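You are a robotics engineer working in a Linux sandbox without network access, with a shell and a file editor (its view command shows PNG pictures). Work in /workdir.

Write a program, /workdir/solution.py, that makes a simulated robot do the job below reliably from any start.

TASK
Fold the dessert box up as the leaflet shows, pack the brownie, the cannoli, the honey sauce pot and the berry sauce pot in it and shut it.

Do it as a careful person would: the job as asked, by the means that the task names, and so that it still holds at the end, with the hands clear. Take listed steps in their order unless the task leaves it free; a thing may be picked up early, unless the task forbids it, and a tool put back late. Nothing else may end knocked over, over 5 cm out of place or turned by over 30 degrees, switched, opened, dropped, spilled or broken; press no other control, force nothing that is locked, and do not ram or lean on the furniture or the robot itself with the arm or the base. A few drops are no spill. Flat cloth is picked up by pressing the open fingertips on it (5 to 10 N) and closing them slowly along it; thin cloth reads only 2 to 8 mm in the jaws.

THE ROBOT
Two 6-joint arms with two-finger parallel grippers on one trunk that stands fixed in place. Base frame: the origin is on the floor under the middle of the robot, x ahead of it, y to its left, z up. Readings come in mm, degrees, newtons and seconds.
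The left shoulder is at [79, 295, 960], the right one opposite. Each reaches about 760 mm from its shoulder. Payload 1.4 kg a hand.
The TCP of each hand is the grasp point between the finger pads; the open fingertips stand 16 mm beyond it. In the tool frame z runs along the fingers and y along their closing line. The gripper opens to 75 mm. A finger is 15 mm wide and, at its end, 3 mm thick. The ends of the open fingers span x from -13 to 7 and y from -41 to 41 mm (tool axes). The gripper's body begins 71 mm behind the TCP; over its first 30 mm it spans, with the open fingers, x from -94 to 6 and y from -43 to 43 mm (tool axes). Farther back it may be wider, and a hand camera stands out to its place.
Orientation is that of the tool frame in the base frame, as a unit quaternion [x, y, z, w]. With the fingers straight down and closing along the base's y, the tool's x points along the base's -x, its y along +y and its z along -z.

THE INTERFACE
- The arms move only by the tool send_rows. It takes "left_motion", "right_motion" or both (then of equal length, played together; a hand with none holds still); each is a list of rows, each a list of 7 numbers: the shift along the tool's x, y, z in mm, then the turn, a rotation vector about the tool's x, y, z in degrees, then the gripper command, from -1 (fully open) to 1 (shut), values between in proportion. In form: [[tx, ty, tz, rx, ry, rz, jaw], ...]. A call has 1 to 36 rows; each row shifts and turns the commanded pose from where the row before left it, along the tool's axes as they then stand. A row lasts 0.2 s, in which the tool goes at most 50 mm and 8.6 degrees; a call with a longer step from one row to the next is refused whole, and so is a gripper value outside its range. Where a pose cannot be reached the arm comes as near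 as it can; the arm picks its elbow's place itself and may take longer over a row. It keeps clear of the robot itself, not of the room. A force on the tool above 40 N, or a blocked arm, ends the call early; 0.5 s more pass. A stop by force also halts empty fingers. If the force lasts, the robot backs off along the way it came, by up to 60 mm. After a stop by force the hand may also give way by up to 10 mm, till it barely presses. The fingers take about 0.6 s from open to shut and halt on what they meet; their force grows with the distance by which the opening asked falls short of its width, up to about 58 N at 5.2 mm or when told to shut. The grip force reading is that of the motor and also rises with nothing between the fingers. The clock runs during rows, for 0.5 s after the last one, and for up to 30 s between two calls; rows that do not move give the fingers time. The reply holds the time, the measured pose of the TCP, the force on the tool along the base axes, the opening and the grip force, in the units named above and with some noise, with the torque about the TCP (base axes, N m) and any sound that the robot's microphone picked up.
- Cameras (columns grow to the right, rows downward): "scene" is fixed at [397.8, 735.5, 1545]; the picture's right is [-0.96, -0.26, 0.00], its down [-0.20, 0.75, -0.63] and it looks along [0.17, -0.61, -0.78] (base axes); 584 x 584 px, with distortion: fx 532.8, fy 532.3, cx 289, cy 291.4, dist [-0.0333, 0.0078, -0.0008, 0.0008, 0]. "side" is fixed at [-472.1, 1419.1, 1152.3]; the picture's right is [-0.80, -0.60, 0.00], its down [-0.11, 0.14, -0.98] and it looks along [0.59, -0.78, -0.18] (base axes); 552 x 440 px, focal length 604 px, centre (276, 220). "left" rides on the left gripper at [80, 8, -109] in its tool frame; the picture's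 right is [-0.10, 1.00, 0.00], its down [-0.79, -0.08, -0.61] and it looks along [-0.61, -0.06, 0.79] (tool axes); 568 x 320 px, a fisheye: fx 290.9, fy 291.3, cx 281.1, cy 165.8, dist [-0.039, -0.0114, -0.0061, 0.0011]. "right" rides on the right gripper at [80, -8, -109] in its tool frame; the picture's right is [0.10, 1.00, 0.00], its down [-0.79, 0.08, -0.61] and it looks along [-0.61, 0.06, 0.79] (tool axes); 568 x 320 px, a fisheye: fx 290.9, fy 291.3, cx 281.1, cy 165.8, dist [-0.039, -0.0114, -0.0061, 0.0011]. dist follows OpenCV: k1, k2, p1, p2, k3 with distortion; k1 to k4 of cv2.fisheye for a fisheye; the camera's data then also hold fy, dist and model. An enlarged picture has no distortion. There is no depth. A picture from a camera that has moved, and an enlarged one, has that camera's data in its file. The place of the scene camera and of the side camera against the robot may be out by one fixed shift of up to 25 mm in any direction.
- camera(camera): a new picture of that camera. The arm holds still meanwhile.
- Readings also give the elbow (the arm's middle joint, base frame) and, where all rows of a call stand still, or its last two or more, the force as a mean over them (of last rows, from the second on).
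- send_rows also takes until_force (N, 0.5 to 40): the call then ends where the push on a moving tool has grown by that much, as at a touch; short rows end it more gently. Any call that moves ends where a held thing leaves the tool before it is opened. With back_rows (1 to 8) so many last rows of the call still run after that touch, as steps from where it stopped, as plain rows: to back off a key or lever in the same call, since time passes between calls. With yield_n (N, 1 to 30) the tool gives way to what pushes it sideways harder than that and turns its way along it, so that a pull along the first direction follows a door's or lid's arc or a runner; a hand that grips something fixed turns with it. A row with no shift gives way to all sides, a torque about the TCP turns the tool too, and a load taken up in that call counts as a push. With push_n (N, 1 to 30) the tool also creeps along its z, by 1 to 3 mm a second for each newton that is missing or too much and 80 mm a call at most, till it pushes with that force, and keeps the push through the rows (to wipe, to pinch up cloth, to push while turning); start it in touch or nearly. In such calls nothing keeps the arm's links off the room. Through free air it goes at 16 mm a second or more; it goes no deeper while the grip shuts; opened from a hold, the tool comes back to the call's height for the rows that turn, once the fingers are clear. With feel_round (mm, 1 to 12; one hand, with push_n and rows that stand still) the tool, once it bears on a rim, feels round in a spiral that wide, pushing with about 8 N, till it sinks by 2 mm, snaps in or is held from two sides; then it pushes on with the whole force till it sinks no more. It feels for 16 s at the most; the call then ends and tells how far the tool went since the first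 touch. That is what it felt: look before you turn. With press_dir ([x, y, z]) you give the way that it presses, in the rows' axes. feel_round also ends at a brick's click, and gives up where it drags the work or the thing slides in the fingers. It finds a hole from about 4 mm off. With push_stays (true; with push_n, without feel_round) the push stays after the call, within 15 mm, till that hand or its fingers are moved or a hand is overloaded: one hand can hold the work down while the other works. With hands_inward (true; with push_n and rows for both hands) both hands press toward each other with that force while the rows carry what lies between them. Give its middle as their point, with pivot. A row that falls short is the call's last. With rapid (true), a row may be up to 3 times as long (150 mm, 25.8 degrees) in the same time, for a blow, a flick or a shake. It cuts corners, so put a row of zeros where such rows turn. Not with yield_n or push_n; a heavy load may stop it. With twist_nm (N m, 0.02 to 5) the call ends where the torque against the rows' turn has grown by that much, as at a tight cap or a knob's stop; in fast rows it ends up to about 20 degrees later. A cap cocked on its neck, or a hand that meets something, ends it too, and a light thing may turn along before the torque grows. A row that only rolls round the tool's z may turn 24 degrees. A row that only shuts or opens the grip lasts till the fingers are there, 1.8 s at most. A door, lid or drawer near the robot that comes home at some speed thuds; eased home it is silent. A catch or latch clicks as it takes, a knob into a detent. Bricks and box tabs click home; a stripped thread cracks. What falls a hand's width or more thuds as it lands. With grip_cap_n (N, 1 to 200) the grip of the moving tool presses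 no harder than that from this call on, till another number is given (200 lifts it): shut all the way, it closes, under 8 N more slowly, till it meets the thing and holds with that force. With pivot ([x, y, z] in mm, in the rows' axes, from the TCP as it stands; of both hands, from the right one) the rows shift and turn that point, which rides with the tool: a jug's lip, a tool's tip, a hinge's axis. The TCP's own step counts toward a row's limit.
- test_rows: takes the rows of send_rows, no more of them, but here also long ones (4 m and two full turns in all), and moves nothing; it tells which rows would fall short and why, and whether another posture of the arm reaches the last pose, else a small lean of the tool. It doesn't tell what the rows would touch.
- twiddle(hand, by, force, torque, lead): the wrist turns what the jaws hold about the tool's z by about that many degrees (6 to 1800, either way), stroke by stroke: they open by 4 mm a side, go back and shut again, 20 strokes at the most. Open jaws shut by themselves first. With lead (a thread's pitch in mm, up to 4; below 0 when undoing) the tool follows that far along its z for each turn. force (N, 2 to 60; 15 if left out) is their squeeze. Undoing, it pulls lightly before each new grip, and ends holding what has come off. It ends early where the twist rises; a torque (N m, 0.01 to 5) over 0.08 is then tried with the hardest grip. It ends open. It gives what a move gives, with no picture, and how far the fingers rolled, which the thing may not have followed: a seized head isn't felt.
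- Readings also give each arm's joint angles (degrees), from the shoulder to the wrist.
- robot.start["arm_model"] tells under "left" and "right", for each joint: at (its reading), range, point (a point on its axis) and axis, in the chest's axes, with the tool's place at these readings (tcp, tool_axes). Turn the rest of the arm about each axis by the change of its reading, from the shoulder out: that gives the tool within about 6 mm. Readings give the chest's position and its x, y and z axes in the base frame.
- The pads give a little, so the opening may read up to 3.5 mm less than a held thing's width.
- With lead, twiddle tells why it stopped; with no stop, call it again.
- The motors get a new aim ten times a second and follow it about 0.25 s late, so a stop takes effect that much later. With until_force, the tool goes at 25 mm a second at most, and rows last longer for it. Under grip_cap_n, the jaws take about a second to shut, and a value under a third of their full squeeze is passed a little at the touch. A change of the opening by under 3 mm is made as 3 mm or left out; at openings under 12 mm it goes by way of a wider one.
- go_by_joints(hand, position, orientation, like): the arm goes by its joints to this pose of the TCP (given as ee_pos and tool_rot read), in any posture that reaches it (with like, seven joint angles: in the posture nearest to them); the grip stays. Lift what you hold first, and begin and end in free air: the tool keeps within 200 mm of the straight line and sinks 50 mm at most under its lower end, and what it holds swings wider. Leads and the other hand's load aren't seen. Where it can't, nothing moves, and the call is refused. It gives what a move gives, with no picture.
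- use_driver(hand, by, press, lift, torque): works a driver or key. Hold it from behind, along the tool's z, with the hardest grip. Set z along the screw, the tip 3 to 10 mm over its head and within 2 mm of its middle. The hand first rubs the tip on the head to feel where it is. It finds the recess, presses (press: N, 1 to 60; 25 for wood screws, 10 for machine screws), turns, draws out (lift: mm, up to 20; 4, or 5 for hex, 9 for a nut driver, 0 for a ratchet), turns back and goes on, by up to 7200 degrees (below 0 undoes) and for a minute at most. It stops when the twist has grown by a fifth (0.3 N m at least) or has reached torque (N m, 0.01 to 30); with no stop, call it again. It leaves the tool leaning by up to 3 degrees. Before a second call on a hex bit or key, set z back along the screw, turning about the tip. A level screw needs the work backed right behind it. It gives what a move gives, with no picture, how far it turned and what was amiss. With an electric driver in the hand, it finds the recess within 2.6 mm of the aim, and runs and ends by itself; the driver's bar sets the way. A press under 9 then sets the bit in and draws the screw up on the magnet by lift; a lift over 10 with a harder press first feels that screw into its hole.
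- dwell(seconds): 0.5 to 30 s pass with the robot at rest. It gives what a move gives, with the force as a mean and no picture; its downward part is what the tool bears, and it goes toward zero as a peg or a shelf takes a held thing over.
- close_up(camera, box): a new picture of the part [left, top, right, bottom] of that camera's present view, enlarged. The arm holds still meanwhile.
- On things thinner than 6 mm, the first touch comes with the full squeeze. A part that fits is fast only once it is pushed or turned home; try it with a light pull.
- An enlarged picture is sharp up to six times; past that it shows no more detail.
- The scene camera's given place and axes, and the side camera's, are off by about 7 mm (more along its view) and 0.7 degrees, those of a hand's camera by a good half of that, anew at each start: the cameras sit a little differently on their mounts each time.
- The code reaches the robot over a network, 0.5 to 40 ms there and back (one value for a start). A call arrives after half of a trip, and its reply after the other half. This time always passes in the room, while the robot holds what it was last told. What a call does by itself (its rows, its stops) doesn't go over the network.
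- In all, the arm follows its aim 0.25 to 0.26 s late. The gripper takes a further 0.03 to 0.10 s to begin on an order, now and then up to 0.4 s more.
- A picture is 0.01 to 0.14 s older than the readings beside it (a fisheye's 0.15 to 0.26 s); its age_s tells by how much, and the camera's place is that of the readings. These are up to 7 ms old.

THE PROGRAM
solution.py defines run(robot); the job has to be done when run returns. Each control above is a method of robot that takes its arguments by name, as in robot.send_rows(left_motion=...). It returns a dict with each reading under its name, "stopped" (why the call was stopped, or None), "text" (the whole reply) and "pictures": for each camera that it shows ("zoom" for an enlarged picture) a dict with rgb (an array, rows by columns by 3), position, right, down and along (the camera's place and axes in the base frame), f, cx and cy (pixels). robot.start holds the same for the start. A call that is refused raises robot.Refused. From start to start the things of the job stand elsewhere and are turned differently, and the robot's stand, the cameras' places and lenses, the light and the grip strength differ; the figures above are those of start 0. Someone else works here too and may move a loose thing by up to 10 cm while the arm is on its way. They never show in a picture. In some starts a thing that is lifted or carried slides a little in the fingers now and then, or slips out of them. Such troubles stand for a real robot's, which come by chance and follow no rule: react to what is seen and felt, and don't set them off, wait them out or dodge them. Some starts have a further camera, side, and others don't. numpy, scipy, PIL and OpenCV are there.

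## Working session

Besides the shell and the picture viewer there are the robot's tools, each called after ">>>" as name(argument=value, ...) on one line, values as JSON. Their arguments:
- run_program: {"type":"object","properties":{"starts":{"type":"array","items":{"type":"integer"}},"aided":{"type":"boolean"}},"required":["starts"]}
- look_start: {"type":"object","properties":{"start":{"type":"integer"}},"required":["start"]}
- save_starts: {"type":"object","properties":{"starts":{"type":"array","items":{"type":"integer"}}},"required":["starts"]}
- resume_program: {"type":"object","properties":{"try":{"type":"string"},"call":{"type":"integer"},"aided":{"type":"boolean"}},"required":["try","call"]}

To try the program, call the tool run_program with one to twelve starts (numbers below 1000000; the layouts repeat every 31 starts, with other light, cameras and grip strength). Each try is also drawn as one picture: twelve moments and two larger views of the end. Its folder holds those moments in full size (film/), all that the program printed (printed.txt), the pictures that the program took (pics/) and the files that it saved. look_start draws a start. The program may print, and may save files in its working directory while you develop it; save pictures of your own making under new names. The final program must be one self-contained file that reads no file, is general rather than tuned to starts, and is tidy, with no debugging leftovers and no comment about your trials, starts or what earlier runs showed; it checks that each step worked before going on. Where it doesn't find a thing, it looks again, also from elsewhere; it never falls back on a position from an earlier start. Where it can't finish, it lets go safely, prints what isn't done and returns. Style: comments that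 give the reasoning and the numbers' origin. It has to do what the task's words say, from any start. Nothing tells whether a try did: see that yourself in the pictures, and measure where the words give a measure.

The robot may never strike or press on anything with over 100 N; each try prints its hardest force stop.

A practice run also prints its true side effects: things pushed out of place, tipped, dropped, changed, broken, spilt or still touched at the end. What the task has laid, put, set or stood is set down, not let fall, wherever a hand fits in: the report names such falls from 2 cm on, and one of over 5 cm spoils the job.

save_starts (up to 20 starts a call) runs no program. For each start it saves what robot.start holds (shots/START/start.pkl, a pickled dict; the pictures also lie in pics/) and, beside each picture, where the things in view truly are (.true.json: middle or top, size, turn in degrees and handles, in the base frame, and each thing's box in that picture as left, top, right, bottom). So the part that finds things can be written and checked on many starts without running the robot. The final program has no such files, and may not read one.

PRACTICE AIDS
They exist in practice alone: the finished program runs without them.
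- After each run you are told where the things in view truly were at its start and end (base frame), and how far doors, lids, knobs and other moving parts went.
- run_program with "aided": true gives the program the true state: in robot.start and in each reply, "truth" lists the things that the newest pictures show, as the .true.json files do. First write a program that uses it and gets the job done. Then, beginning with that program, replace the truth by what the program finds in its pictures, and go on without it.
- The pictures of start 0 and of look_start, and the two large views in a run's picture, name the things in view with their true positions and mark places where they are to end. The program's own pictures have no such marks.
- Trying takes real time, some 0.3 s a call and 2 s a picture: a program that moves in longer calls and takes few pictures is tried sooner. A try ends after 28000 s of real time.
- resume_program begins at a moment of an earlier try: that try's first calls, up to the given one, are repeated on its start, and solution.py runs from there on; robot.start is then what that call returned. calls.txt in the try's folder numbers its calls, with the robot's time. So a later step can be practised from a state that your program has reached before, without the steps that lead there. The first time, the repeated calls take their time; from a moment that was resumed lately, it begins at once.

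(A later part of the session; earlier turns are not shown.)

```bash
cd /workdir; cat dev/c0_core.py
```

```text
from itertools import product

import cv2
import numpy as np
from scipy.ndimage import map_coordinates
from scipy.optimize import least_squares
from scipy.sparse.csgraph import dijkstra
from scipy.spatial.distance import cdist

X, Y, Z = np.eye(3)
TABLE = 740.0      # height of the table top; the hands are calibrated against what lies on it
CARD = 2.8         # thickness of the board


class Failed(Exception):
    """A step could not be brought to its end."""


# ---------------------------------------------------------------- geometry

def unit(v):
    v = np.asarray(v, float)
    return v / np.linalg.norm(v)


def cross(a, b):
    a, b = np.asarray(a, float), np.asarray(b, float)
    return a[..., [1, 2, 0]] * b[..., [2, 0, 1]] - a[..., [2, 0, 1]] * b[..., [1, 2, 0]]


def turn(w):
    """Rotation matrix of a rotation vector in degrees."""
    return cv2.Rodrigues(np.radians(np.asarray(w, float)))[0]


def rot(axis, deg):
    return turn(unit(axis) * deg)


def rotvec(R):
    """Rotation vector in degrees of a rotation matrix."""
    v = np.array([R[2, 1] - R[1, 2], R[0, 2] - R[2, 0], R[1, 0] - R[0, 1]]) / 2
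    s, c = np.sqrt(v @ v), (np.trace(R) - 1) / 2
    if s < 1e-6:
        return np.degrees(v if c > 0 else cv2.Rodrigues(R)[0].ravel())
    return np.degrees(v * np.arctan2(s, c) / s)


def from_quat(q):
    x, y, z, w = unit(q)
    return np.array([[1 - 2 * (y * y + z * z), 2 * (x * y - z * w), 2 * (x * z + y * w)],
                     [2 * (x * y + z * w), 1 - 2 * (x * x + z * z), 2 * (y * z - x * w)],
                     [2 * (x * z - y * w), 2 * (y * z + x * w), 1 - 2 * (x * x + y * y)]])


def axes(z, x):
    """Tool orientation with the fingers along z and their straight edge towards x."""
    z, x = unit(z), np.asarray(x, float)
    x = unit(x - z * (x @ z))
    return np.column_stack([x, cross(z, x), z])


def sin(deg):
    return np.sin(np.radians(deg))


def cos(deg):
    return np.cos(np.radians(deg))


def azimuth(v):
    return np.degrees(np.arctan2(v[1], v[0]))


DOWN = axes(-Z, -X)


# ---------------------------------------------------------------- arms

JOINTS = [0, 1, 3, 4, 5, 6]     # the readings list seven joints, of which the third is fixed
TIP = 16.0                      # the fingertips stand this far beyond the TCP
# A joint rests short of its aim by friction / stiffness (degrees); the aim leads it by as much.
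SLACK = np.array([0.3, 1.6, 0.95, 1.2, 0.95, 1.0])
# Stiffness of the joints (N m / rad), from how far they give under a known push.
STIFF = np.array([80, 80, 80, 10, 10, 10.0])
FLEX = 0.1      # the links give by this share more, which the motors' readings do not show
# Unknown errors of an arm and their likely size: six joint zeros (degrees), shift (mm) and turn
# of the whole arm against the table, shift and turn of the camera on its mount.
ERRORS = np.array([2, 2, 2, 3, 3, 3, 15, 15, 10, .7, .7, 2, 3, 3, 3, .4, .4, .4])


class Arm:
    """Kinematics of one arm. Poses are those of the point midway between the fingertips."""

    def __init__(self, name, start):
        self.name = name
        model = start['arm_model'][name]
        chest, origin = np.array(start['chest axes']).T, np.array(start['chest position'])
        self.at = np.array(model['at'])[JOINTS]
        self.limits = np.array(model['range'])[JOINTS]
        self.points = np.array(model['point'])[JOINTS] @ chest.T + origin
        self.axes = np.array([unit(chest @ a) for a in np.array(model['axis'])[JOINTS]])
        tool = chest @ np.array(model['tool_axes']).T
        self.R0 = axes(tool[:, 2], tool[:, 0])
        self.p0 = chest @ model['tcp'] + origin + TIP * self.R0[:, 2]
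        self.errors = np.zeros(len(ERRORS))
        self.read(start)
        camera, (p, R) = View(start['pictures'][name]), self.reading
        self.mount = R.T @ (camera.p - p), R.T @ camera.R
        self.aim = self.reading         # the commanded pose, which the rows shift and turn
        self.goal = self.q.copy()       # where the joints are meant to be
        self.way = np.zeros(6)          # the way each joint last went
        self.trim = np.zeros(6)         # what the readings have shown to be missing in the aim
        self.force = np.zeros(6)
        self.gap = self.width
        self.lost = False               # whether the robot has changed the commanded pose

    def read(self, reply):
        R = from_quat(reply[self.name + '_tool_rot'])
        self.reading = np.array(reply[self.name + '_ee_pos']) + TIP * R[:, 2], R
        self.q = np.array(reply[self.name + '_joint angles'], float)[JOINTS]
        self.width = reply[self.name + '_grip_width']
        self.felt = np.array(reply[self.name + '_force'])

    def chain(self, q):
        """Pose as the robot reckons it, with each joint's place and axis."""
        R, t = np.eye(3), np.zeros(3)
        P, A = np.zeros((6, 3)), np.zeros((6, 3))
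        for i in range(6):
            P[i], A[i] = R @ self.points[i] + t, R @ self.axes[i]
            R = R @ turn(self.axes[i] * (q[i] - self.at[i]))
            t = P[i] - R @ self.points[i]
        return R @ self.p0 + t, R @ self.R0, P, A

    def true(self, q, errors=None):
        """The same with the calibrated errors put in."""
        e = self.errors if errors is None else errors
        p, R, P, A = self.chain(q + e[:6])
        W, middle = turn(e[9:12]), np.array([400, 100, TABLE])
        shift = middle + e[6:9] - W @ middle
        return W @ p + shift, W @ R, P @ W.T + shift, A @ W.T

    def pose(self):
        return self.true(self.q - FLEX * self.lead(self.q, self.force))[:2]

    def missing(self):
        """The further force that would bring the fingertips from where they are to their goal."""
        p, _, P, A = self.true(self.goal)
        J = cross(A, p - P).T
        return np.linalg.solve(J / (1000 * STIFF) @ J.T + 0.3 * np.eye(3), p - self.pose()[0])

    def solve(self, p, R, q, errors=None):
        """Joint readings that put the fingertips at (p, R), or None if out of range."""
        q = np.array(q, float)
        for _ in range(25):
            p0, R0, P, A = self.true(q, errors)
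            miss = np.r_[p - p0, 200 * np.radians(rotvec(R @ R0.T))]
            if np.abs(miss).max() < 0.05:
                return q
            J = np.vstack([cross(A, p0 - P).T, 200 * A.T])
            step = np.degrees(np.linalg.solve(J.T @ J + 25 * np.eye(6), J.T @ miss))
            q = np.clip(q + step * min(1, 25 / np.abs(step).max()), *self.limits.T)
        return None

    def room(self, q):
        """Degrees left to the nearest joint limit; the stretched elbow counts as one."""
        return min((q - self.limits[:, 0]).min(), (self.limits[:, 1] - q).min(), q[2] - 22)

    def lead(self, q, force):
        """How far the aim must lie beyond the joints for the fingertips to exert this force (N) and
        moment (N mm)."""
        p, _, P, A = self.true(q)
        return np.degrees((cross(A, p - P) @ force[:3] + A @ force[3:]) / 1000 / STIFF)

    def trace(self, path, speed):
        """Joint goals, one for each row, through the poses (p, R[, gap[, force]]) of a path."""
        q, gap, force = self.goal, self.gap, self.force
        p, R = self.true(q)[:2]
        steps = []
        for pose in path:
            p1, R1 = np.asarray(pose[0], float), pose[1]
            gap1 = gap if len(pose) < 3 or pose[2] is None else pose[2]
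            force1 = np.r_[pose[3] if len(pose) > 3 else [], np.zeros(6)][:6]
            w = rotvec(R1 @ R.T)
            n = int(np.ceil(max(np.linalg.norm(p1 - p) / (0.2 * speed), np.linalg.norm(w) / min(7, speed / 12),
                                np.linalg.norm((force1 - force)[:3]) / 5, 1e-6)))
            for t in np.arange(1, n + 1) / n:
                q = self.solve(p + t * (p1 - p), turn(t * w) @ R, q)
                if q is None:
                    raise Failed('the %s arm does not reach %s' % (self.name, np.round(p1)))
                steps.append((q, gap1, force + t * (force1 - force)))
            p, R, gap, force = p1, R1, gap1, force1
        return steps

    def rows(self, steps):
        """Rows that lead the joints to these goals against their friction."""
        rows = []
        for q, gap, force in steps:
            change = q - self.goal
            way = np.where(np.abs(change) > 0.08, np.sign(change), self.way)
            self.trim[way != self.way] = 0
            self.goal, self.way, self.gap, self.force = q, way, gap, force
            aim = q + way * SLACK + self.trim + (1 + FLEX) * self.lead(q, force)
            p1, R1 = self.chain(np.clip(aim, self.limits[:, 0] + 2, self.limits[:, 1] - 2))[:2]
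            p, R = self.aim
            shift, w = (p1 - TIP * R1[:, 2]) - (p - TIP * R[:, 2]), rotvec(R.T @ R1)
            n = int(np.ceil(max(np.linalg.norm(shift) / 49, np.linalg.norm(w) / 8.5, 1e-6)))
            for i in range(n):
                rows.append([float(v) for v in (*(R @ turn(w * i / n)).T @ shift / n, *w / n,
                                                np.clip(1 - gap / 37.5, -1, 1))])
            self.aim = p1, R1
        return rows


class Rig:
    """The robot: moves the arms along paths and takes pictures."""

    def __init__(self, robot):
        self.robot = robot
        self.left, self.right = Arm('left', robot.start), Arm('right', robot.start)
        self.arms = (self.left, self.right)
        self.reply = robot.start
        self.clicks = 0

    def other(self, arm):
        return self.right if arm is self.left else self.left

    def send(self, rows, **options):
        count = max(map(len, rows.values()))
        rows = {a: r + [[0.0] * 6 + r[-1][6:]] * (count - len(r)) for a, r in rows.items()}
        for i in range(0, count, 36):
            self.reply = self.robot.send_rows(**{a.name + '_motion': r[i:i + 36] for a, r in rows.items()},
                                              **options)
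            self.clicks += self.reply['text'].count('click')
            note(self)
            for arm in self.arms:
                arm.read(self.reply)
            short = [arm for arm in rows if arm.name + ' hand out of reach' in self.reply['text']]
            if self.reply['stopped'] or short:
                for arm in rows:     # the commanded pose is then about the measured one
                    arm.aim, arm.goal, arm.lost = arm.reading, arm.q.copy(), True
                    arm.way, arm.trim, arm.force = np.zeros(6), np.zeros(6), np.zeros(6)
                return False
        return True

    def regain(self, arm):
        """Command the pose that the hand has, so that the commanded pose is known again."""
        reply, name = self.reply, arm.name
        try:
            self.reply = self.robot.go_by_joints(hand=name, position=reply[name + '_ee_pos'],
                                                 orientation=reply[name + '_tool_rot'],
                                                 like=reply[name + '_joint angles'])
        except self.robot.Refused:
            return
        arm.aim, arm.goal, arm.way, arm.lost = arm.reading, arm.q.copy(), np.zeros(6), False
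        arm.read(self.reply)

    def move(self, paths, speed=200, wait=0, **options):
        """Play a path for each of the arms given; wait adds rows at rest."""
        steps = {arm: arm.trace(path, speed) for arm, path in paths.items()}
        return self.send({arm: arm.rows(s + s[-1:] * wait) for arm, s in steps.items()}, **options)

    def push(self, arm, paths, speed=100, most=26):
        """Play paths against a spring: each makes up for the force that the last one lacked."""
        extra = np.zeros(6)
        for path in paths:
            path = [(p, R, gap, force + extra) for p, R, gap, force in path]
            path = [(p, R, gap, force * min(1, most / (np.linalg.norm(force[:3]) + 1e-6))) for p, R, gap, force in path]
            if not self.move({arm: path}, speed):
                return False
            extra[:3] += 0.7 * arm.missing()
            trace(arm, extra)
        return True

    def swing(self, arm, goals, gap=None, wait=0):
        """Go through these joint readings in straight lines in joint space."""
        line = [arm.goal]
        for q in goals:
            n = 1
            while True:     # as few rows as keep each within the robot's limits
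                leg = [line[-1] + (q - line[-1]) * t for t in np.arange(n + 1) / n]
                poses = [arm.chain(v)[:2] for v in leg]
                worst = max(max(np.linalg.norm(b[0] - a[0]) / 45, np.linalg.norm(rotvec(b[1] @ a[1].T)) / 8)
                            for a, b in zip(poses, poses[1:]))
                if worst <= 1:
                    break
                n = max(n + 1, int(n * worst))
            line += leg[1:]
        gap = arm.gap if gap is None else gap
        return self.send({arm: arm.rows([(v, gap, np.zeros(6)) for v in line[1:] + line[-1:] * wait])})

    def settle(self, arms, within=1.5, rounds=3):
        """Work the joints that rest off their goal closer to it. Only for hands in free air."""
        for _ in range(rounds):
            off = [a for a in arms if np.linalg.norm(a.true(a.goal)[0] - a.pose()[0]) > within]
            if not off:
                return
            for arm in off:
                miss = arm.goal - arm.q
                way = np.where(np.abs(miss) > 0.15, np.sign(miss), arm.way)
                arm.trim = np.clip(np.where(way == arm.way, arm.trim + 0.8 * miss, 0), -1.5, 1.5)
                arm.way = way
            self.send({a: a.rows([(a.goal, a.gap, a.force)]) for a in off})

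    def look(self, arm):
        """A picture from this hand's camera, with what is needed to place it."""
        return hand_view(arm, self.robot.camera(camera=arm.name)['pictures'][arm.name])


# ---------------------------------------------------------------- cameras

class View:
    """A picture with the place of its camera; the columns of R are right, down and along."""

    def __init__(self, picture):
        self.rgb = picture['rgb']
        self.p = np.array(picture['position'], float)
        self.R = np.column_stack([picture[k] for k in ('right', 'down', 'along')]).astype(float)
        self.f = np.array([picture['f'], picture.get('fy', picture['f'])])
        self.centre = np.array([picture['cx'], picture['cy']])
        self.dist = picture.get('dist')
        self.fisheye = picture.get('model') == 'fisheye'
        self.smooth = cv2.GaussianBlur(self.rgb.astype(np.float32), (0, 0), 0.7)

    def project(self, points, place=None):
        p, R = place or (self.p, self.R)
        x, y, z = np.moveaxis((points - p) @ R, -1, 0)
        k = self.dist
        if self.fisheye:
            r = np.hypot(x, y) + 1e-9
            t = np.arctan2(r, z)
            t2 = np.minimum(t, 1.3) ** 2
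            s = t * (1 + t2 * (k[0] + t2 * (k[1] + t2 * (k[2] + t2 * k[3])))) / r
            a, b = x * s, y * s
        else:
            z = np.maximum(z, 1e-3)
            a, b = x / z, y / z
            if k is not None:
                r2 = np.minimum(a * a + b * b, 1.5)
                g = 1 + r2 * (k[0] + r2 * (k[1] + r2 * k[4]))
                a, b = (a * g + 2 * k[2] * a * b + k[3] * (r2 + 2 * a * a),
                        b * g + k[2] * (r2 + 2 * b * b) + 2 * k[3] * a * b)
        return np.stack([a, b], -1) * self.f + self.centre

    def inside(self, pixels, margin=3):
        size = np.array(self.rgb.shape[1::-1])
        return ((pixels > margin) & (pixels < size - 1 - margin)).all(-1)

    def colours(self, pixels):
        return np.stack([map_coordinates(self.smooth[..., k], [pixels[..., 1], pixels[..., 0]], order=1)
                         for k in range(3)], -1)


def hand_view(arm, picture):
    view = View(picture)
    R = view.R @ arm.mount[1].T      # the camera's given place tells where the hand was read to be
    view.arm, view.q = arm, arm.solve(view.p - R @ arm.mount[0], R, arm.q, np.zeros(len(ERRORS)))
    if view.q is None:
        view.q = arm.q.copy()
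    view.p, view.R = camera_place(view, arm.errors)
    return view


def camera_place(view, errors):
    p, R = view.arm.true(view.q, errors)[:2]
    return p + R @ (view.arm.mount[0] + errors[12:15]), R @ turn(errors[15:18]) @ view.arm.mount[1]


# ---------------------------------------------------------------- clearance

def hand_balls(gap, side):
    """Balls (x, y, z, radius) that fill the hand, from the fingertips, in tool axes."""
    balls = []
    for s in (-1, 1):
        y = gap / 2
        balls += [(x, s * (y + dy), z, r) for x, dy, z, r in (
            (4, 2, -2, 2.5), (-3, 2, -2, 2.5), (3, 3, -14, 4), (-14, 3, -14, 4), (1, 5, -30, 6), (-13, 5, -30, 6),
            (-27, 5, -30, 6), (-1, 9, -47, 8), (-21, 9, -47, 8), (-41, 9, -47, 8),
            (-5, 14, -67, 12), (-31, 14, -67, 12), (-57, 14, -69, 12), (-84, 14, -74, 10))]
        balls += [(x, s * 30, -93, 15) for x in (-8, -44, -80)]
    balls += [(-8, 0, -93, 15), (-88, 0, -103, 20), (-44, 0, -120, 31), (-44, 0, -155, 31),
              (10, 4 * side, -148, 7), (35, 5 * side, -146, 7), (60, 6 * side, -143, 7), (90, 8 * side, -138, 21)]
    return np.array(balls, float)


def arm_balls(arm, q, gap):
    """Centres and radii of balls that fill the hand, the wrist and the forearm."""
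    p, R, P, A = arm.true(q)
    hand = hand_balls(gap, np.sign(arm.points[0, 1]))
    wrist = P[4] + A[4] * ((P[5] - P[4]) @ A[4])     # where the last two axes meet
    link = [(wrist, 33), (wrist + 0.9 * (P[4] - wrist), 33), (P[3] + 12 * A[3], 35), (P[3] - 12 * A[3], 35)]
    link += [(P[3] + t * (P[2] - P[3]), 32) for t in (0.25, 0.5, 0.75)] + [(P[2], 50)]
    return (np.vstack([hand[:, :3] @ R.T + p, [c for c, _ in link]]), np.r_[hand[:, 3], [r for _, r in link]])


def between(a, b):
    """Least distance between two sets of balls."""
    return (np.linalg.norm(a[0][:, None] - b[0], axis=2) - a[1][:, None] - b[1]).min()
```

```bash
cd /workdir; cat dev/c1_flat.py dev/c2_box.py
```

```text
# ---------------------------------------------------------------- the flat blank

# Box frame: origin on the table under the middle of the floor, x towards the lid, y to the left.
# Left half of the cut outline in mm, measured in enlarged pictures; only the stretches with
# bare table beside them.
RIM = [[(-129.5, 11), (-129.5, 101)], [(-127.7, 103), (-126.5, 135.6), (-112.4, 160.8), (-70.3, 160.8)],
       [(-61.4, 171.3), (-59.4, 239.4), (-47.5, 239.4)], [(-18.8, 239.4), (18.8, 239.4)],
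       [(47.5, 239.4), (59.4, 239.4), (61.4, 171.3)],
       [(70.3, 160.8), (112.4, 160.8), (126.5, 135.6), (127.7, 107)],
       [(139.6, 111.9), (151.5, 125.7), (168.3, 138.6), (185.1, 148), (226.7, 148), (249, 94)],
       [(256.4, 88.1), (292, 88.1)], [(314.8, 65.3), (314.8, 0)]]


def rim_points(step=6):
    """Points along the outline on the card's upper face, and the outward direction at each."""
    points, normals = [], []
    for line in RIM:
        for a, b in zip(np.array(line[:-1]), np.array(line[1:])):
            n, t = max(1, int(np.linalg.norm(b - a) / step)), unit(b - a)
            for i in range(n):
                x, y = a + (b - a) * (i + 0.5) / n
                points += [(x, y, CARD), (x, -y, CARD)]
                normals += [(-t[1], t[0], 0), (-t[1], -t[0], 0)]
    return np.array(points), np.array(normals)


class Place:
    """Where the box stands on the table."""

    def __init__(self, x, y, yaw):
        self.xya = np.array([x, y, yaw], float)
        self.p, self.R = np.array([x, y, TABLE]), rot(Z, yaw)

    def __call__(self, points):
        return np.asarray(points, float) @ self.R.T + self.p

    def local(self, points):
        return (np.asarray(points, float) - self.p) @ self.R


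def find_rim(view, points, normals, reach):
    """Look across each model point for the step from pale card to the bluer table."""
    pixels = view.project(points)
    along = view.project(points + cross(normals, Z)) - pixels
    across = along[:, ::-1] * [-1, 1] / np.linalg.norm(along, axis=1)[:, None]
    across *= np.sign((across * (view.project(points + normals) - pixels)).sum(1))[:, None]
    s = np.arange(-reach - 2, reach + 2.01, 0.5)
    colour = view.colours(pixels[:, None] + across[:, None] * s[:, None])
    inner, outer = colour[:, :-8], colour[:, 8:]
    tint = lambda c: np.log((c[..., 2] + 5) / (c[..., 0] + 5))
    step = (colour[:, 2:-6, 0] - colour[:, 6:-2, 0]) * (
        (inner.min(-1) > 70) & (tint(inner) < 0.2) & (tint(outer) > np.maximum(tint(inner) + 0.12, 0.05)))
    i, k = np.arange(len(points)), np.clip(step.argmax(1), 1, step.shape[1] - 2)
    a, b, c = step[i, k - 1], step[i, k], step[i, k + 1]
    fine = np.where((a > 0) & (c > 0), 0.25 * (a - c) / (a - 2 * b + c - 1e-6), 0)
    found = pixels + across * (s[4:-4][k] + np.clip(fine, -0.5, 0.5))[:, None]
    return found, across, (b > 15) & view.inside(pixels, 4)


def fit_camera(view, box, reaches=(25, 16, 8, 4, 3), doubt=(10, 4)):
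    """Move the camera till the blank's outline lies on the picture; keeps the points that agree."""
    points, normals = rim_points()
    points, normals = box(points), normals @ box.R.T
    p0, R0, x = view.p, view.R, np.zeros(6)
    for reach in reaches:
        found, across, ok = find_rim(view, points, normals, reach)

        def misses(x):
            pixels = view.project(points[ok], (p0 + x[:3], turn(x[3:]) @ R0))
            return np.r_[((pixels - found[ok]) * across[ok]).sum(1), x / np.repeat(doubt, 3)]
        fit = least_squares(misses, x, loss='cauchy', f_scale=max(0.5, reach / 5))
        x = fit.x
        view.p, view.R = p0 + x[:3], turn(x[3:]) @ R0
    seen = ok.sum()
    ok[ok] = np.abs(fit.fun[:-6]) < 1
    view.rim = points[ok], found[ok], across[ok]
    return ok.sum() > max(40, 0.8 * seen)


def calibrate(arm, views):
    """Find the arm's errors from its pictures of the blank."""
    def misses(errors):
        out = [errors / ERRORS]
        for view in views:
            points, found, across = view.rim
            miss = ((view.project(points, camera_place(view, errors)) - found) * across).sum(1)
            out.append(miss * np.sqrt(12 / len(miss)))     # play in the joints: a picture is worth 12 points
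        return np.concatenate(out)
    fit = least_squares(misses, arm.errors, x_scale=ERRORS)
    arm.errors = fit.x
    return np.sqrt((fit.fun[len(ERRORS):] ** 2).sum() / 12 / len(views))


def parked(arm):
    """A pose out of the other arm's way and out of the view of the box."""
    side = np.sign(arm.points[0, 1])
    return np.array([270, side * 430, TABLE + 200]), rot(Z, side * 20) @ DOWN


def survey(rig, arm, box, count=6):
    """Look at the blank in postures as unlike as can be, and calibrate the arm by these pictures."""
    rng = np.random.default_rng(0)
    heading = np.degrees(np.arctan2(*(box.p - arm.points[0])[1::-1]))
    options = []
    for _ in range(150):
        R = rot(Z, heading) @ turn([rng.uniform(-30, 30), rng.uniform(-40, 15), 0]) @ rot(Z, rng.uniform(-85, 85)) @ DOWN
        sight = R @ [-0.61, 0, 0.79]     # the hand camera's line of sight
        camera = box([rng.uniform(-40, 80), rng.uniform(-100, 100), 0]) - sight * rng.uniform(260, 330)
        p = camera - R @ [80, 0, -109 - TIP]
        if p[2] < TABLE + 90 or camera[2] < TABLE + 130 or not 230 < p[0] < box.p[0] + 120 or sight[2] > -0.55:
            continue
        q = arm.solve(p, R, arm.goal)
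        if q is not None and arm.room(q) > 8:
            options.append(q)
    chosen = [min(options, key=lambda q: np.abs(q - arm.goal).max())]
    while len(chosen) < count:
        chosen.append(max(options, key=lambda q: min(np.linalg.norm((q - c) * [1, 1, 1, 1, 1, 0.6]) for c in chosen)))
    views = []
    while chosen:
        q = chosen.pop(int(np.argmin([np.abs(q - arm.goal).max() for q in chosen])))
        rig.swing(arm, [q], wait=2)
        view = rig.look(arm)
        if fit_camera(view, box, (25, 16, 8, 4, 3) if len(views) < 2 else (10, 5, 3)):
            views.append(view)
            miss = calibrate(arm, views)
    print(arm.name, len(views), round(miss, 2), arm.errors)
    rig.swing(arm, [arm.solve(*parked(arm), arm.goal)])
    arm.views = views


# ---------------------------------------------------------------- the box as it is folded

SIDES = {'left': 1, 'right': -1}


def mirrored(half):
    return half + [(x, -y) for x, y in half[::-1]]


# Each panel: its parent, a point of its crease, the way it lies from there, its outline when flat.
PANELS = {'floor': (None, None, None, mirrored([(-64, 103), (64, 103)])),
          'front': ('floor', (-64, 0), -X, mirrored([(-129.5, 100), (-64, 100)])),
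          'back': ('floor', (64, 0), X, mirrored([(64, 100), (128, 100)])),
          'lid': ('back', (128, 0), X, mirrored([(128, 92.5), (254, 92.5)])),
          'flap': ('lid', (254, 0), X, mirrored([(254, 88), (292, 88), (314.8, 65.3)]))}
for name, s in SIDES.items():
    ear = [(68, 100), (70.3, 160.8), (112.4, 160.8), (126.5, 135.6), (127.7, 100)]
    for key, parent, crease, outline in (
            ('front ear', 'front', 100, [(-x, y) for x, y in ear]), ('back ear', 'back', 100, ear),
            ('outer', 'floor', 103, [(-66, 103), (-66, 168), (66, 168), (66, 103)]),
            ('top', name + ' outer', 168, [(-62, 168), (-62, 175), (62, 175), (62, 168)]),
            ('inner', name + ' top', 175, [(-61.4, 175), (-59.4, 239.4), (59.4, 239.4), (61.4, 175)]),
            ('wing', 'lid', 92, [(133, 92), (139.6, 111.9), (151.5, 125.7), (185.1, 148), (226.7, 148), (249, 92)])):
        PANELS[name + ' ' + key] = parent, (0, s * crease), s * Y, [(x, s * y) for x, y in outline]


class Box(Place):
    """The box: its place and the angle of each crease (0 flat, 90 folded)."""

    def __init__(self, x, y, yaw, angles=None):
        super().__init__(x, y, yaw)
        self.angles = dict(angles or dict.fromkeys(PANELS, 0.0))

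    def folded(self, angles):
        return Box(*self.xya, {**self.angles, **angles})

    def frame(self, name):
        """Turn and shift that take a point of the flat blank to its place on this panel."""
        parent, crease, outward, _ = PANELS[name]
        if parent is None:
            return self.R, self.p
        R, t = self.frame(parent)
        crease, fold = np.array([*crease, CARD / 2]), rot(cross(outward, Z), self.angles[name])
        return R @ fold, t + R @ (crease - fold @ crease)

    def on(self, name, point):
        R, t = self.frame(name)
        return np.asarray(point, float) @ R.T + t

    def pose(self, point, R, gap, finger=None, force=(0, 0, 0), jaw=None):
        """A step of a path, from the box frame: the point is that of the fingertip that lies
        towards `finger` (else the middle), which presses with `force`."""
        point, force = np.asarray(point, float), np.asarray(force, float)
        offset = np.zeros(3) if finger is None else R[:, 1] * np.sign(R[:, 1] @ finger) * gap / 2
        return (self(point - offset), self.R @ R, gap if jaw is None else jaw,
                np.r_[self.R @ force, self.R @ cross(offset, force)])

    def tip(self, arm, finger=None):
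        """Where that fingertip is read to be, in the box frame."""
        p, R = arm.pose()
        side = 0 if finger is None else np.sign(R[:, 1] @ self.R @ finger)
        return self.local(p + side * R[:, 1] * arm.width / 2)

    def distance(self, points, names):
        """Distance of each point from the nearest of these panels."""
        best = np.full(len(points), np.inf)
        for name in names:
            R, t = self.frame(name)
            flat, a = (points - t) @ R, np.array(PANELS[name][3], float)
            edge, to = np.roll(a, -1, 0) - a, flat[:, None, :2] - a
            along = np.clip((to * edge).sum(2) / (edge * edge).sum(1), 0, 1)
            beside = np.linalg.norm(to - along[..., None] * edge, axis=2).min(1)
            side = edge[:, 0] * to[..., 1] - edge[:, 1] * to[..., 0]
            beside[(side >= 0).all(1) | (side <= 0).all(1)] = 0
            best = np.minimum(best, np.hypot(beside, flat[:, 2] - CARD / 2) - CARD / 2)
        return best
```

```bash
cd /workdir; cat dev/c3_plan.py dev/dbg.py
```

```text
# ---------------------------------------------------------------- planning

ARM_GAP = 22     # the robot's own check between the arms is this much wider than my balls at worst


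class Sweep:
    """All the balls of an arm along its way, given as (joint readings, gap, ...) steps."""

    def __init__(self, arm, steps):
        balls = [arm_balls(arm, step[0], step[1]) for step in steps]
        self.centres, self.radii = np.vstack([b[0] for b in balls]), np.concatenate([b[1] for b in balls])
        self.room = min(arm.room(step[0]) for step in steps)

    def to_arm(self, other):
        return (cdist(self.centres, other.centres) - self.radii[:, None] - other.radii).min() - ARM_GAP

    def to_box(self, boxes, panels=PANELS, thicker=0):
        """Clearance from these panels; balls up to radius `thicker` (the fingers' ends) may touch."""
        use = self.radii > thicker
        return min((box.distance(self.centres[use], panels) - self.radii[use]).min() for box in boxes)

    def to_room(self, above=0):
        """Clearance of the hand's body from the table, and of all from the robot's shelf."""
        x, _, z = self.centres.T
        shelf = np.hypot(np.maximum(x - 160, 0), np.maximum(np.abs(z - 832) - 33, 0)) - 12
        table = np.where((self.radii > 9) | (above > 0), z - TABLE - above, np.inf)
        return (np.minimum(shelf, table) - self.radii).min()


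def resting(arm):
    return Sweep(arm, [(arm.goal, arm.gap)])


def reach(arm, p, R):
    """Joint readings for a pose, or None."""
    away = p - arm.points[0]
    for roll in (50, -50):
        seed = np.array([0, 30, 85, 60, 90, roll], float)
        seed[0] = arm.at[0] + np.sign(arm.axes[0, 2]) * (azimuth(away) - azimuth(arm.points[3] - arm.points[0]))
        q = arm.solve(p, R, seed)
        if q is not None:
            return q


def follow(arm, path):
    """Steps (joint readings, gap) at the poses of a path, or None where one is out of reach."""
    steps = []
    for p, R, gap, *_ in path:
        q = arm.solve(p, R, steps[-1][0]) if steps else reach(arm, p, R)
        if q is None:
            return None
        steps.append((q, max(gap, 0)))
    return steps


def travel(rig, arm, pose, box, gap=None):
    """Bring a hand through free air to a pose, round the box and the other arm."""
    gap = (pose[2] if len(pose) > 2 else arm.gap) if gap is None else gap
    q, other = reach(arm, *pose[:2]), resting(rig.other(arm))
    if q is None:
        raise Failed('the %s arm does not reach %s' % (arm.name, np.round(pose[0])))
    if arm.lost:
        rig.regain(arm)

    def clearance(line):
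        sweep = Sweep(arm, [(v, g) for v in line for g in {arm.gap, gap}])
        return min(sweep.to_arm(other) + 15, sweep.to_box([box]), sweep.to_room(20) + 10)
    nodes = [arm.goal, q, reach(arm, *parked(arm))]
    for end in nodes[:2]:
        p, R = arm.true(end)[:2]
        home = unit((arm.points[0] - p) * [1, 1, 0])
        side = Y * np.sign(arm.points[0, 1])
        for shift in (-70 * R[:, 2], 70 * Z, 150 * Z, 100 * Z + 90 * home, 190 * Z + 90 * home, 100 * Z + 130 * side):
            nodes.append(arm.solve(p + shift, R, end))
    nodes = [n for n in nodes if n is not None]
    slack = [min(25, clearance([n])) for n in nodes]
    length = cdist(*[np.array(nodes) * [8, 7, 5, 3, 3, 2]] * 2)     # roughly mm at the hand
    cost, checked = length + 30, set()
    while True:     # shortest route; its legs are looked at only when they are wanted
        before = dijkstra(cost, indices=1, return_predecessors=True)[1]
        route = [0]
        while route[-1] != 1:
            route.append(before[route[-1]])
        legs = [leg for leg in zip(route, route[1:]) if leg not in checked]
        if not legs:
            break
        for i, j in legs:
            t = np.linspace(0, 1, int(length[i, j] / 25) + 3)[1:-1]
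            wanted = np.interp(t, [0, 0.3, 0.7, 1], [slack[i] if i < 2 else 25, 22, 22, slack[j] if j < 2 else 25])
            line = nodes[i] + t[:, None] * (nodes[j] - nodes[i])
            short = max(min(w, 22) - 3 - clearance([v]) for w, v in zip(wanted, line))
            cost[i, j] = cost[j, i] = length[i, j] + 30 + 100 * max(short, 0)
            checked |= {(i, j), (j, i)}
    rig.swing(arm, [nodes[i] for i in route[1:]], gap)


def park(rig, arm, box):
    if np.linalg.norm(arm.true(arm.goal)[0] - parked(arm)[0]) > 5:
        travel(rig, arm, parked(arm), box)


def leaning(towards, tilt, roll):
    """Tool orientation whose fingers point down and by `tilt` to this azimuth; unrolled, the
    camera is on the side that the fingers point away from."""
    return rot(Z, towards) @ rot(Y, -tilt) @ rot(Z, roll) @ DOWN


def plan_hold(arm, box, points, work, boxes):
    """The best way to press on the floor, at one of these points, clear of the other arm's work."""
    best = -np.inf, None, None
    for rank, point in enumerate(points):
        point = np.array([*point, CARD])
        heading = azimuth(box(point) - arm.points[0]) - box.xya[2]
        for tilt, aside, roll in product((15, 28, 40), (0, -35, 35), (0, -45, 45, -90, 90)):
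            R = leaning(heading + aside, tilt, roll)
            q = reach(arm, *box.pose(point, R, 0)[:2])
            if q is None:
                continue
            sweep = Sweep(arm, [(q, 0)])
            price = 1.5 * rank + tilt / 20 + abs(aside) / 35
            score = min(25, 2 * (sweep.room - 6), sweep.to_room())
            if score - price > best[0]:
                score = min(score, sweep.to_arm(work))
            if score - price > best[0]:
                score = min(score, sweep.to_box(boxes, list(PANELS)[1:], 4) + 10)
            if score - price > best[0] and arm.solve(box(point + [0, 0, 50]), box.R @ R, q) is not None:
                best = score - price, point, R
    return best


def hold(rig, arm, box, point, R, force=20):
    """Press the floor on the table with the shut fingers."""
    travel(rig, arm, box.pose(point + 45 * Z, R, 0), box)
    rig.move({arm: [box.pose(point + 14 * Z, R, 0)]}, 120)
    point = point - 0.8 * (box.tip(arm) - point) * [1, 1, 0]     # make up for what the soft joints missed
    rig.move({arm: [box.pose(point, R, 0), box.pose(point, R, 0, None, -force * Z)]}, 70)


def lift_off(rig, arm, height=45):
    p, R = arm.true(arm.goal)[:2]
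    rig.move({arm: [(p, R), (p + height * Z, R)]}, 200)


import pickle, os, time, glob
np.set_printoptions(precision=1, suppress=True, linewidth=200)
SH={'front wall':'F','back wall':'B','right front ear':'rfe','left front ear':'lfe','right back ear':'rbe','left back ear':'lbe','right outer wall':'rO','left outer wall':'lO','right wall top':'rT','left wall top':'lT','right inner wall':'rI','left inner wall':'lI','lid':'lid','tuck flap':'tuck','right lid wing':'rw','left lid wing':'lw'}
LONG={'F':'front','B':'back','lid':'lid','tuck':'flap'}
for n in ('left','right'): LONG.update({n[0]+k:n+' '+v for k,v in dict(fe='front ear',be='back ear',O='outer',T='top',I='inner',w='wing').items()})
def angles(r): return {SH.get(t['name'][12:],t['name']):t['now'] for t in r.get('truth',[]) if 'now' in t}
def truth(r,thr=0.8,only=None):
    b=[t for t in r.get('truth',[]) if t['name']=='dessert box']
    if not b: return ''
    t=b[0]
    return 'box(%d,%d,%d,y%d,t%s) '%(*t['centre'],t['yaw']+90,t['tilt'])+' '.join('%s=%.0f'%kv for kv in sorted(angles(r).items()) if abs(kv[1])>thr and (only is None or kv[0] in only))
def montage(ims,name,cols=3,size=440):
    ims=[cv2.resize(i,(size,int(size*i.shape[0]/i.shape[1])),interpolation=cv2.INTER_AREA) for i in ims]
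    H=max(i.shape[0] for i in ims); ims=[np.pad(i,((0,H-i.shape[0]),(0,0),(0,0))) for i in ims]
    for k,i in enumerate(ims): cv2.putText(i,str(k),(4,20),0,0.7,(255,255,0),2)
    cols=min(cols,len(ims))
    while len(ims)%cols: ims.append(np.zeros_like(ims[0]))
    cv2.imwrite(name+'.png',np.vstack([np.hstack(ims[i:i+cols]) for i in range(0,len(ims),cols)])[:,:,::-1])
def dzoom(robot,view,cam,pt,half):
    u=view.project(np.array([pt],float))[0]; h=half*view.f[0]/np.linalg.norm(np.array(pt)-view.p); H,W=view.rgb.shape[:2]
    r=robot.close_up(camera=cam,box=[float(max(0,u[0]-h)),float(max(0,u[1]-h)),float(min(W,u[0]+h)),float(min(H,u[1]+h))])
    return r['pictures']['zoom']
def startno():
    import re
    return int(re.findall(r'start(\d+)',os.getcwd())[-1])
class Count:
    def __init__(s,robot): s.r=robot; s.n=0; s.start=robot.start; s.Refused=robot.Refused
    def __getattr__(s,k):
        f=getattr(s.r,k)
        def g(**kw): s.n+=1; s.last=f(**kw); return s.last
        return g
LAB=None
class Lab:
    """stages with checkpoints; truth stands in for vision"""
    def __init__(s,robot):
        global LAB; LAB=s
        s.robot=robot=Count(robot); s.ims=[]; s.done=None; s.only=None
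        t=robot.start.get('time_s',0)
        if t>0.01:
            fs=sorted(glob.glob('/workdir/dev/ck/%d_*.pkl'%startno()),key=os.path.getmtime)
            fs=[f for f in fs if abs(float(f.split('_')[-1][:-4])-t)<0.6]
            ck=pickle.load(open(fs[-1],'rb')); s.start=ck['start']; cur=robot.start; robot.start=s.start; s.g=Rig(robot); s.g.reply=cur
            for a in s.g.arms: a.__dict__.update(ck[a.name]); a.read(cur)
            s.box=Box(*ck['xya'],ck['angles']); s.done=ck['done']; robot.n=ck['n']; s.mem=ck['mem']
        else:
            s.start=robot.start; s.g=Rig(robot); s.box=Box(0,0,0); s.sense(); s.mem={}
            cal='/workdir/dev/cal%d.pkl'%startno()
            s.g.move({a:[parked(a)] for a in s.g.arms},240)
            if os.path.exists(cal):
                for a in s.g.arms: a.errors=pickle.load(open(cal,'rb'))[a.name]
            else:
                for a in s.g.arms[::-1]: survey(s.g,a,s.box)
                pickle.dump({a.name:a.errors for a in s.g.arms},open(cal,'wb'))
        s.cams={c:View(s.start['pictures'][c]) for c in ('scene','side') if c in s.start['pictures']}
    def sense(s):
        r=s.g.reply; b=[t for t in r['truth'] if t['name']=='dessert box'][0]
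        s.box=Box(b['centre'][0],b['centre'][1],b['yaw']+90,{**s.box.angles,**{LONG[k]:v for k,v in angles(r).items()}})
        return s.box
    def mark(s,name):
        os.makedirs('/workdir/dev/ck',exist_ok=True); t=s.g.reply['time_s']
        if 'left_ee_pos' not in s.robot.last: s.g.reply=s.robot.dwell(seconds=0.5); t=s.g.reply['time_s']
        ck=dict(start=s.start,xya=s.box.xya,angles=s.box.angles,done=name,n=s.robot.n,mem=s.mem,**{a.name:{k:v for k,v in a.__dict__.items() if k!='views'} for a in s.g.arms})
        pickle.dump(ck,open('/workdir/dev/ck/%d_%s_%.1f.pkl'%(startno(),name,t),'wb')); print('## %s: call %d t %.1f'%(name,s.robot.n,t),truth(s.g.reply))
    def play(s,*stages):
        names=[f.__name__ for f in stages]
        for f in stages[names.index(s.done)+1 if s.done else 0:]:
            f(s); s.mark(f.__name__)
    def go(s,arm,path,tag=None,speed=150,finger=None,**kw):
        s.g.move({arm:path},speed,**kw)
        if tag is not None: s.rep(arm,tag,finger)
    def rep(s,arm,tag='',finger=None):
        r=s.g.reply
        print('%.0f'%r['time_s'],tag,arm.name[0],s.box.tip(arm,finger).round(),'F',(arm.felt@s.box.R).round(),'w',arm.width,truth(r,only=s.only))
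    def shot(s,p,half=150,cam='side'):
        if cam not in s.cams: cam='scene'
        s.ims.append(dzoom(s.robot,s.cams[cam],cam,s.box(p),half)['rgb']); montage(s.ims,'m')
LOG=[]
def note(g):
    r=g.reply; LOG.append(dict(r={k:v for k,v in r.items() if k not in('pictures',)},aim={a.name:a.aim for a in g.arms},goal={a.name:a.goal for a in g.arms},force={a.name:a.force for a in g.arms})); pickle.dump(LOG,open('log.pkl','wb'))
    extra=[x for x in r['text'].split('\n') if not x.startswith(('left_','right_','chest','time_s','left joints','right joints','stops so far'))]
    if extra: print('  !!',r['time_s'],*extra)
def trace(arm,extra):
    L=LAB; print('%.0f'%L.g.reply['time_s'],'  push',L.box.local(arm.pose()[0]).round(),'e',((arm.pose()[0]-arm.true(arm.goal)[0])@L.box.R).round(),'f',(arm.force[:3]@L.box.R).round(),truth(L.g.reply,only=L.only))
def held(L,worker,path,boxes,points,H=20,first=True):
    g=L.g; holder=g.other(worker); steps=follow(worker,path); assert steps,'worker unreachable'
    work=Sweep(worker,steps); t=time.time(); sc,pt,R=plan_hold(holder,L.box,points,work,boxes)
    print('hold',round(sc),pt,(R[:,2]*100).round(),(R[:,0]*100).round(),'work room',round(work.room),round(work.to_room()),'t',round(time.time()-t,1))
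    if sc<-15: raise Failed('no hold')
    if first: travel(g,worker,path[0],L.box)
    hold(g,holder,L.box,pt,R,H); L.rep(holder,'hold')
```

```bash
cd /workdir; cat dev/e8.py dev/e10.py; cat dev/fake.py dev/env.py mk.sh
```

```text
def land(L,arm,pose,point,finger,height=(40,14,4)):
    """pose(shift) -> path entry; come down in stages, making up for the error read on the way"""
    bias=np.zeros(3)
    for h in height:
        L.g.move({arm:[pose(bias+h*Z)]},200 if h==height[0] else 70)
        err=L.box.tip(arm,finger)-point-h*Z; print('   land',h,err)
        bias[:2]-=0.8*err[:2]
    return bias
def front(L):
    g=L.g; l=g.left; b=L.box; L.only=['F']
    h=np.array([-62,60,CARD]); u=-X; ax=cross(u,Z); R0=axes(-Z,Y)
    def pose(a,gap,H=0,shift=0,jaw=None): return b.pose(h+shift,rot(ax,a)@R0,gap,-u,-H*Z,jaw)
    g.move({l:[pose(-3,75,0,90*Z)]},240)
    bias=land(L,l,lambda d:pose(-3,75,0,d+2*X),h+2*X,-u)
    L.go(l,[pose(-3,75,4,bias+2*X),pose(-3,75,22,bias+2*X)],'press',40,-u)
    h=L.box.tip(l,-u); h[2]=CARD
    for k,(C,top) in enumerate([(10,36),(14,38),(20,38),(20,38),(20,38)]):
        L.go(l,[pose(-3,l.width-5,22,jaw=0)],'close',60,-u,wait=4,grip_cap_n=C)
        w=l.width
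        if w<10: break
        L.go(l,[pose(top,w,22,jaw=0)],'roll',60,-u)
        if l.width<10: break
        L.go(l,[pose(top,l.width,22,jaw=75),pose(-3,min(75,l.width+12),22,jaw=75)],'back',80,-u)
    L.shot([-64,60,30],100)
def lean(L):
    g=L.g; l=g.left; b=L.sense(); L.only=['F']; R0=axes(-Z,Y)
    def pose(a,H=0,up=0,jaw=0): return b.pose(np.array([-64,60,0])+rot(Y,a)@[0,0,4+up],rot(Y,a)@R0,3,None,-H*Z,jaw)
    L.go(l,[pose(0,6)],'pinch',60,grip_cap_n=40,wait=2)
    for a in (12,23):
        L.go(l,[pose(a,6)],'lean%d'%a,60,wait=1)
    L.go(l,[pose(5,6),pose(5,0,jaw=60),pose(0,0,100,jaw=60)],'free',100)
    g.reply=L.robot.dwell(seconds=3); L.rep(l,'3s')
def run(robot):
    Lab(robot).play(front,lean)
def front(L): L.box.angles['front']=50
def drag(L,to,y=60,lean=-20):
    g=L.g; l=g.left; b=L.box; R=rot(Y,lean)@axes(-Z,Y); pt=np.array([-64,y,2])+rot(Y,lean)@[0,0,8]
    g.move({l:[b.pose(pt,R,3,jaw=0)]},60,grip_cap_n=35,wait=1); b=L.sense()
    path=[Box(*(b.xya+t*(np.array(to)-b.xya))).pose(pt,R,3,jaw=0) for t in np.linspace(0,1,9)[1:]]
    L.go(l,path,'drag',70,wait=1); L.box=Box(*to,b.angles); L.sense()
def move1(L):
    L.only=['F']; drag(L,(390,150,75) if startno()==21 else (380,100,75))
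def over(L):
    g=L.g; l,r=g.arms; b=L.box; R=axes(-Z,Y); y=60
    def pose(a,f=None):
        f=max(0,a-45)/9 if f is None else f; rad=np.interp(a,[90,120],[40,48])
        p=np.array([-64,y,1.4])+rot(Y,a)@[-rad,0,-1.4]
        if a<90: p=np.array([-65.4-65*cos(a),y,40])
        return b.pose(p,R,30,-X,rot(Y,max(a,90))@[0,0,f])
    g.move({l:[(*l.true(l.goal)[:2],40),pose(60,0)]},100)
    held(L,l,[pose(a) for a in (60,90,130,170)],[b.folded({'front':a}) for a in (60,130,170)],[(45,20),(45,0),(45,-30),(45,-60)],first=False)
    g.push(l,[[pose(a-10),pose(a)] for a in (95,115,135,150,165,178,178)])
    g.reply=L.robot.dwell(seconds=3); L.rep(l,'3s',-X)
    L.go(l,[pose(a,f) for a,f in ((150,5),(120,2),(95,0))]+[b.pose([-80,y,100],R,30,-X)],'rest',200); lift_off(g,r); L.box.angles['front']=90; L.sense()
def hook(L):
    g=L.g; l,r=g.arms; b=L.box; L.only=['B','lid','tuck','lw']
    n=unit([0.92,0.38,0]); R=rot(cross(Z,n),12)@axes(-Z,cross(Z,n))
    def state(a): return b.folded({'back':a,'lid':0.72*a})
    def pose(a,C=8,out=0,up=0,down=0):
        f=state(a); p=b.local(f.on('lid',[245,104,0]))+out*n+(up-np.interp(a,[8,40],[0,20]))*Z
        return b.pose(p,R,75,n,-C*n-down*Z+Z*np.interp(a,[0,20,50],[0,2,0]))
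    held(L,l,[pose(0,0,12,45)]+[pose(a) for a in (0,20,40,58)],[state(a) for a in (0,30,58)],[(25,10),(20,-20),(10,-50)],22)
    g.move({l:[pose(0,0,12,12)]},120); L.rep(l,'above',n)
    L.go(l,[pose(0,0,12),pose(0,0,12,down=3),pose(0,8,down=3)],'in',40,n); L.shot([245,104,20],70)
    for a,C in ((6,8),(14,7),(25,5),(40,4),(58,4)):
        L.go(l,[pose(a-4,C),pose(a,C)],'lift%d'%a,100,n)
    g.reply=L.robot.dwell(seconds=5); L.rep(l,'5s',n); L.shot([80,0,100],200)
    L.go(l,[pose(45,0),pose(35,0,20),pose(35,0,30,90)],'off',150,n); L.box=state(35); L.sense()
def run(robot):
    Lab(robot).play(front,move1,over,hook)
"""Ideal kinematic stand-in: catches reach errors before a real try."""
import sys,pickle,json,glob,os
import numpy as np
ns={}; exec(compile(open('/workdir/solution.py').read(),'solution.py','exec'),ns)
s=int(sys.argv[1]); st=pickle.load(open(f'/workdir/shots/{s%31}/start.pkl','rb'))
st['truth']=json.load(open(f'/workdir/shots/{s%31}/pics/000_scene.true.json'))['things']
from scipy.spatial.transform import Rotation as Rot
class R:
    class Refused(Exception): pass
    start=st
    def __init__(s): s.a={h:ns['Arm'](h,st) for h in('left','right')}; s.r=dict(st); s.r['text']='time_s'; s.n=0
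    def send_rows(s,**k):
        s.r=dict(s.r); s.n+=1
        for h,a in s.a.items():
            rows=k.get(h+'_motion')
            if not rows: continue
            p=np.array(s.r[h+'_ee_pos']); Q=ns['from_quat'](s.r[h+'_tool_rot']); n=len(rows)
            for w in rows:
                assert np.linalg.norm(w[:3])<=50 and np.linalg.norm(w[3:6])<=8.6
                p=p+Q@w[:3]; Q=Q@ns['turn'](w[3:6]); q=a.solve(p+16*Q[:,2],Q,a.q)
                if q is None: print('  FAKE unreachable',h,p,a.q)
                else: a.q=q
            s.r[h+'_ee_pos']=list(p); s.r[h+'_tool_rot']=list(Rot.from_matrix(Q).as_quat()); s.r[h+'_joint angles']=list(np.insert(a.q,2,0)); s.r[h+'_grip_width']=(1-rows[-1][6])*37.5
            d=ns['between'](*[ns['arm_balls'](v,v.q,40) for v in s.a.values()])
            if d<12: print('  FAKE arms near',h,round(d),'call',s.n); 
        s.r['time_s']+=0.2*n+0.5; return s.r
    def dwell(s,seconds): s.r['time_s']+=seconds; return s.r
    def camera(s,camera): return s.r
    def close_up(s,camera,box): return dict(s.r,pictures={'zoom':st['pictures']['scene']})
ns['startno']=lambda:s; ns['montage']=lambda *a,**k:None
if 'Lab' in ns:
    ns['Lab'].mark=lambda *a:None; ns['trace']=lambda *a:None; ns['Arm'].missing=lambda s:np.zeros(3); ns['FAKE']=1; ns['STIFF']=ns['STIFF']*1e4
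    if len(sys.argv)<3: ns['Lab'].rep=lambda *a,**k:None; ns['print']=lambda *a,**k:None
    ns['survey']=lambda *a:None; s0=ns['Lab'].sense; ns['Lab'].sense=lambda L:s0(L) if not L.box.xya.any() else L.box; ex=os.path.exists
    ns['pickle']=type('P',(),dict(load=staticmethod(lambda f:dict(left=np.zeros(18),right=np.zeros(18))),dump=staticmethod(lambda *a:None)))
    ns['open']=lambda *a:None
os.chdir('/tmp'); r=R(); ns['run'](r); print('fake ok',s,round(r.r['time_s']),'s',r.n,'calls')
import sys,pickle,json
import numpy as np
np.set_printoptions(precision=1,suppress=True,linewidth=200)
exec(open('/workdir/dev/c0_core.py').read()); exec(open('/workdir/dev/c1_flat.py').read()); exec(open('/workdir/dev/c2_box.py').read()); exec(open('/workdir/dev/c3_plan.py').read())
def start(s):
    st=pickle.load(open(f'/workdir/shots/{s%31}/start.pkl','rb'))
    st['truth']=json.load(open(f'/workdir/shots/{s%31}/pics/000_scene.true.json'))['things']; return st
_st=start(21); LA,RA=Arm('left',_st),Arm('right',_st)
def scan(arm,fn,xs=(340,380,420),ys=(50,180,310),yaws=range(-30,91,15)):
    """joint room (deg) for box poses; fn(box)->list of alternative paths"""
    print('yaw      ',*['%3d'%a for a in yaws])
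    for x in xs:
        for y in ys:
            row=[]
            for a in yaws:
                best=None
                for path in fn(Box(x,y,a)):
                    st=follow(arm,path)
                    if st:
                        sw=Sweep(arm,st); v=min(sw.room,sw.to_room()+10); best=v if best is None else max(best,v)
                row.append('  .' if best is None else '%3d'%best)
            print('%3d %4d '%(x,y),*row)
#!/bin/bash
cd /workdir/dev; cat c[0-9]_*.py dbg.py "$@" > ../solution.py; python3 -m py_compile ../solution.py
```

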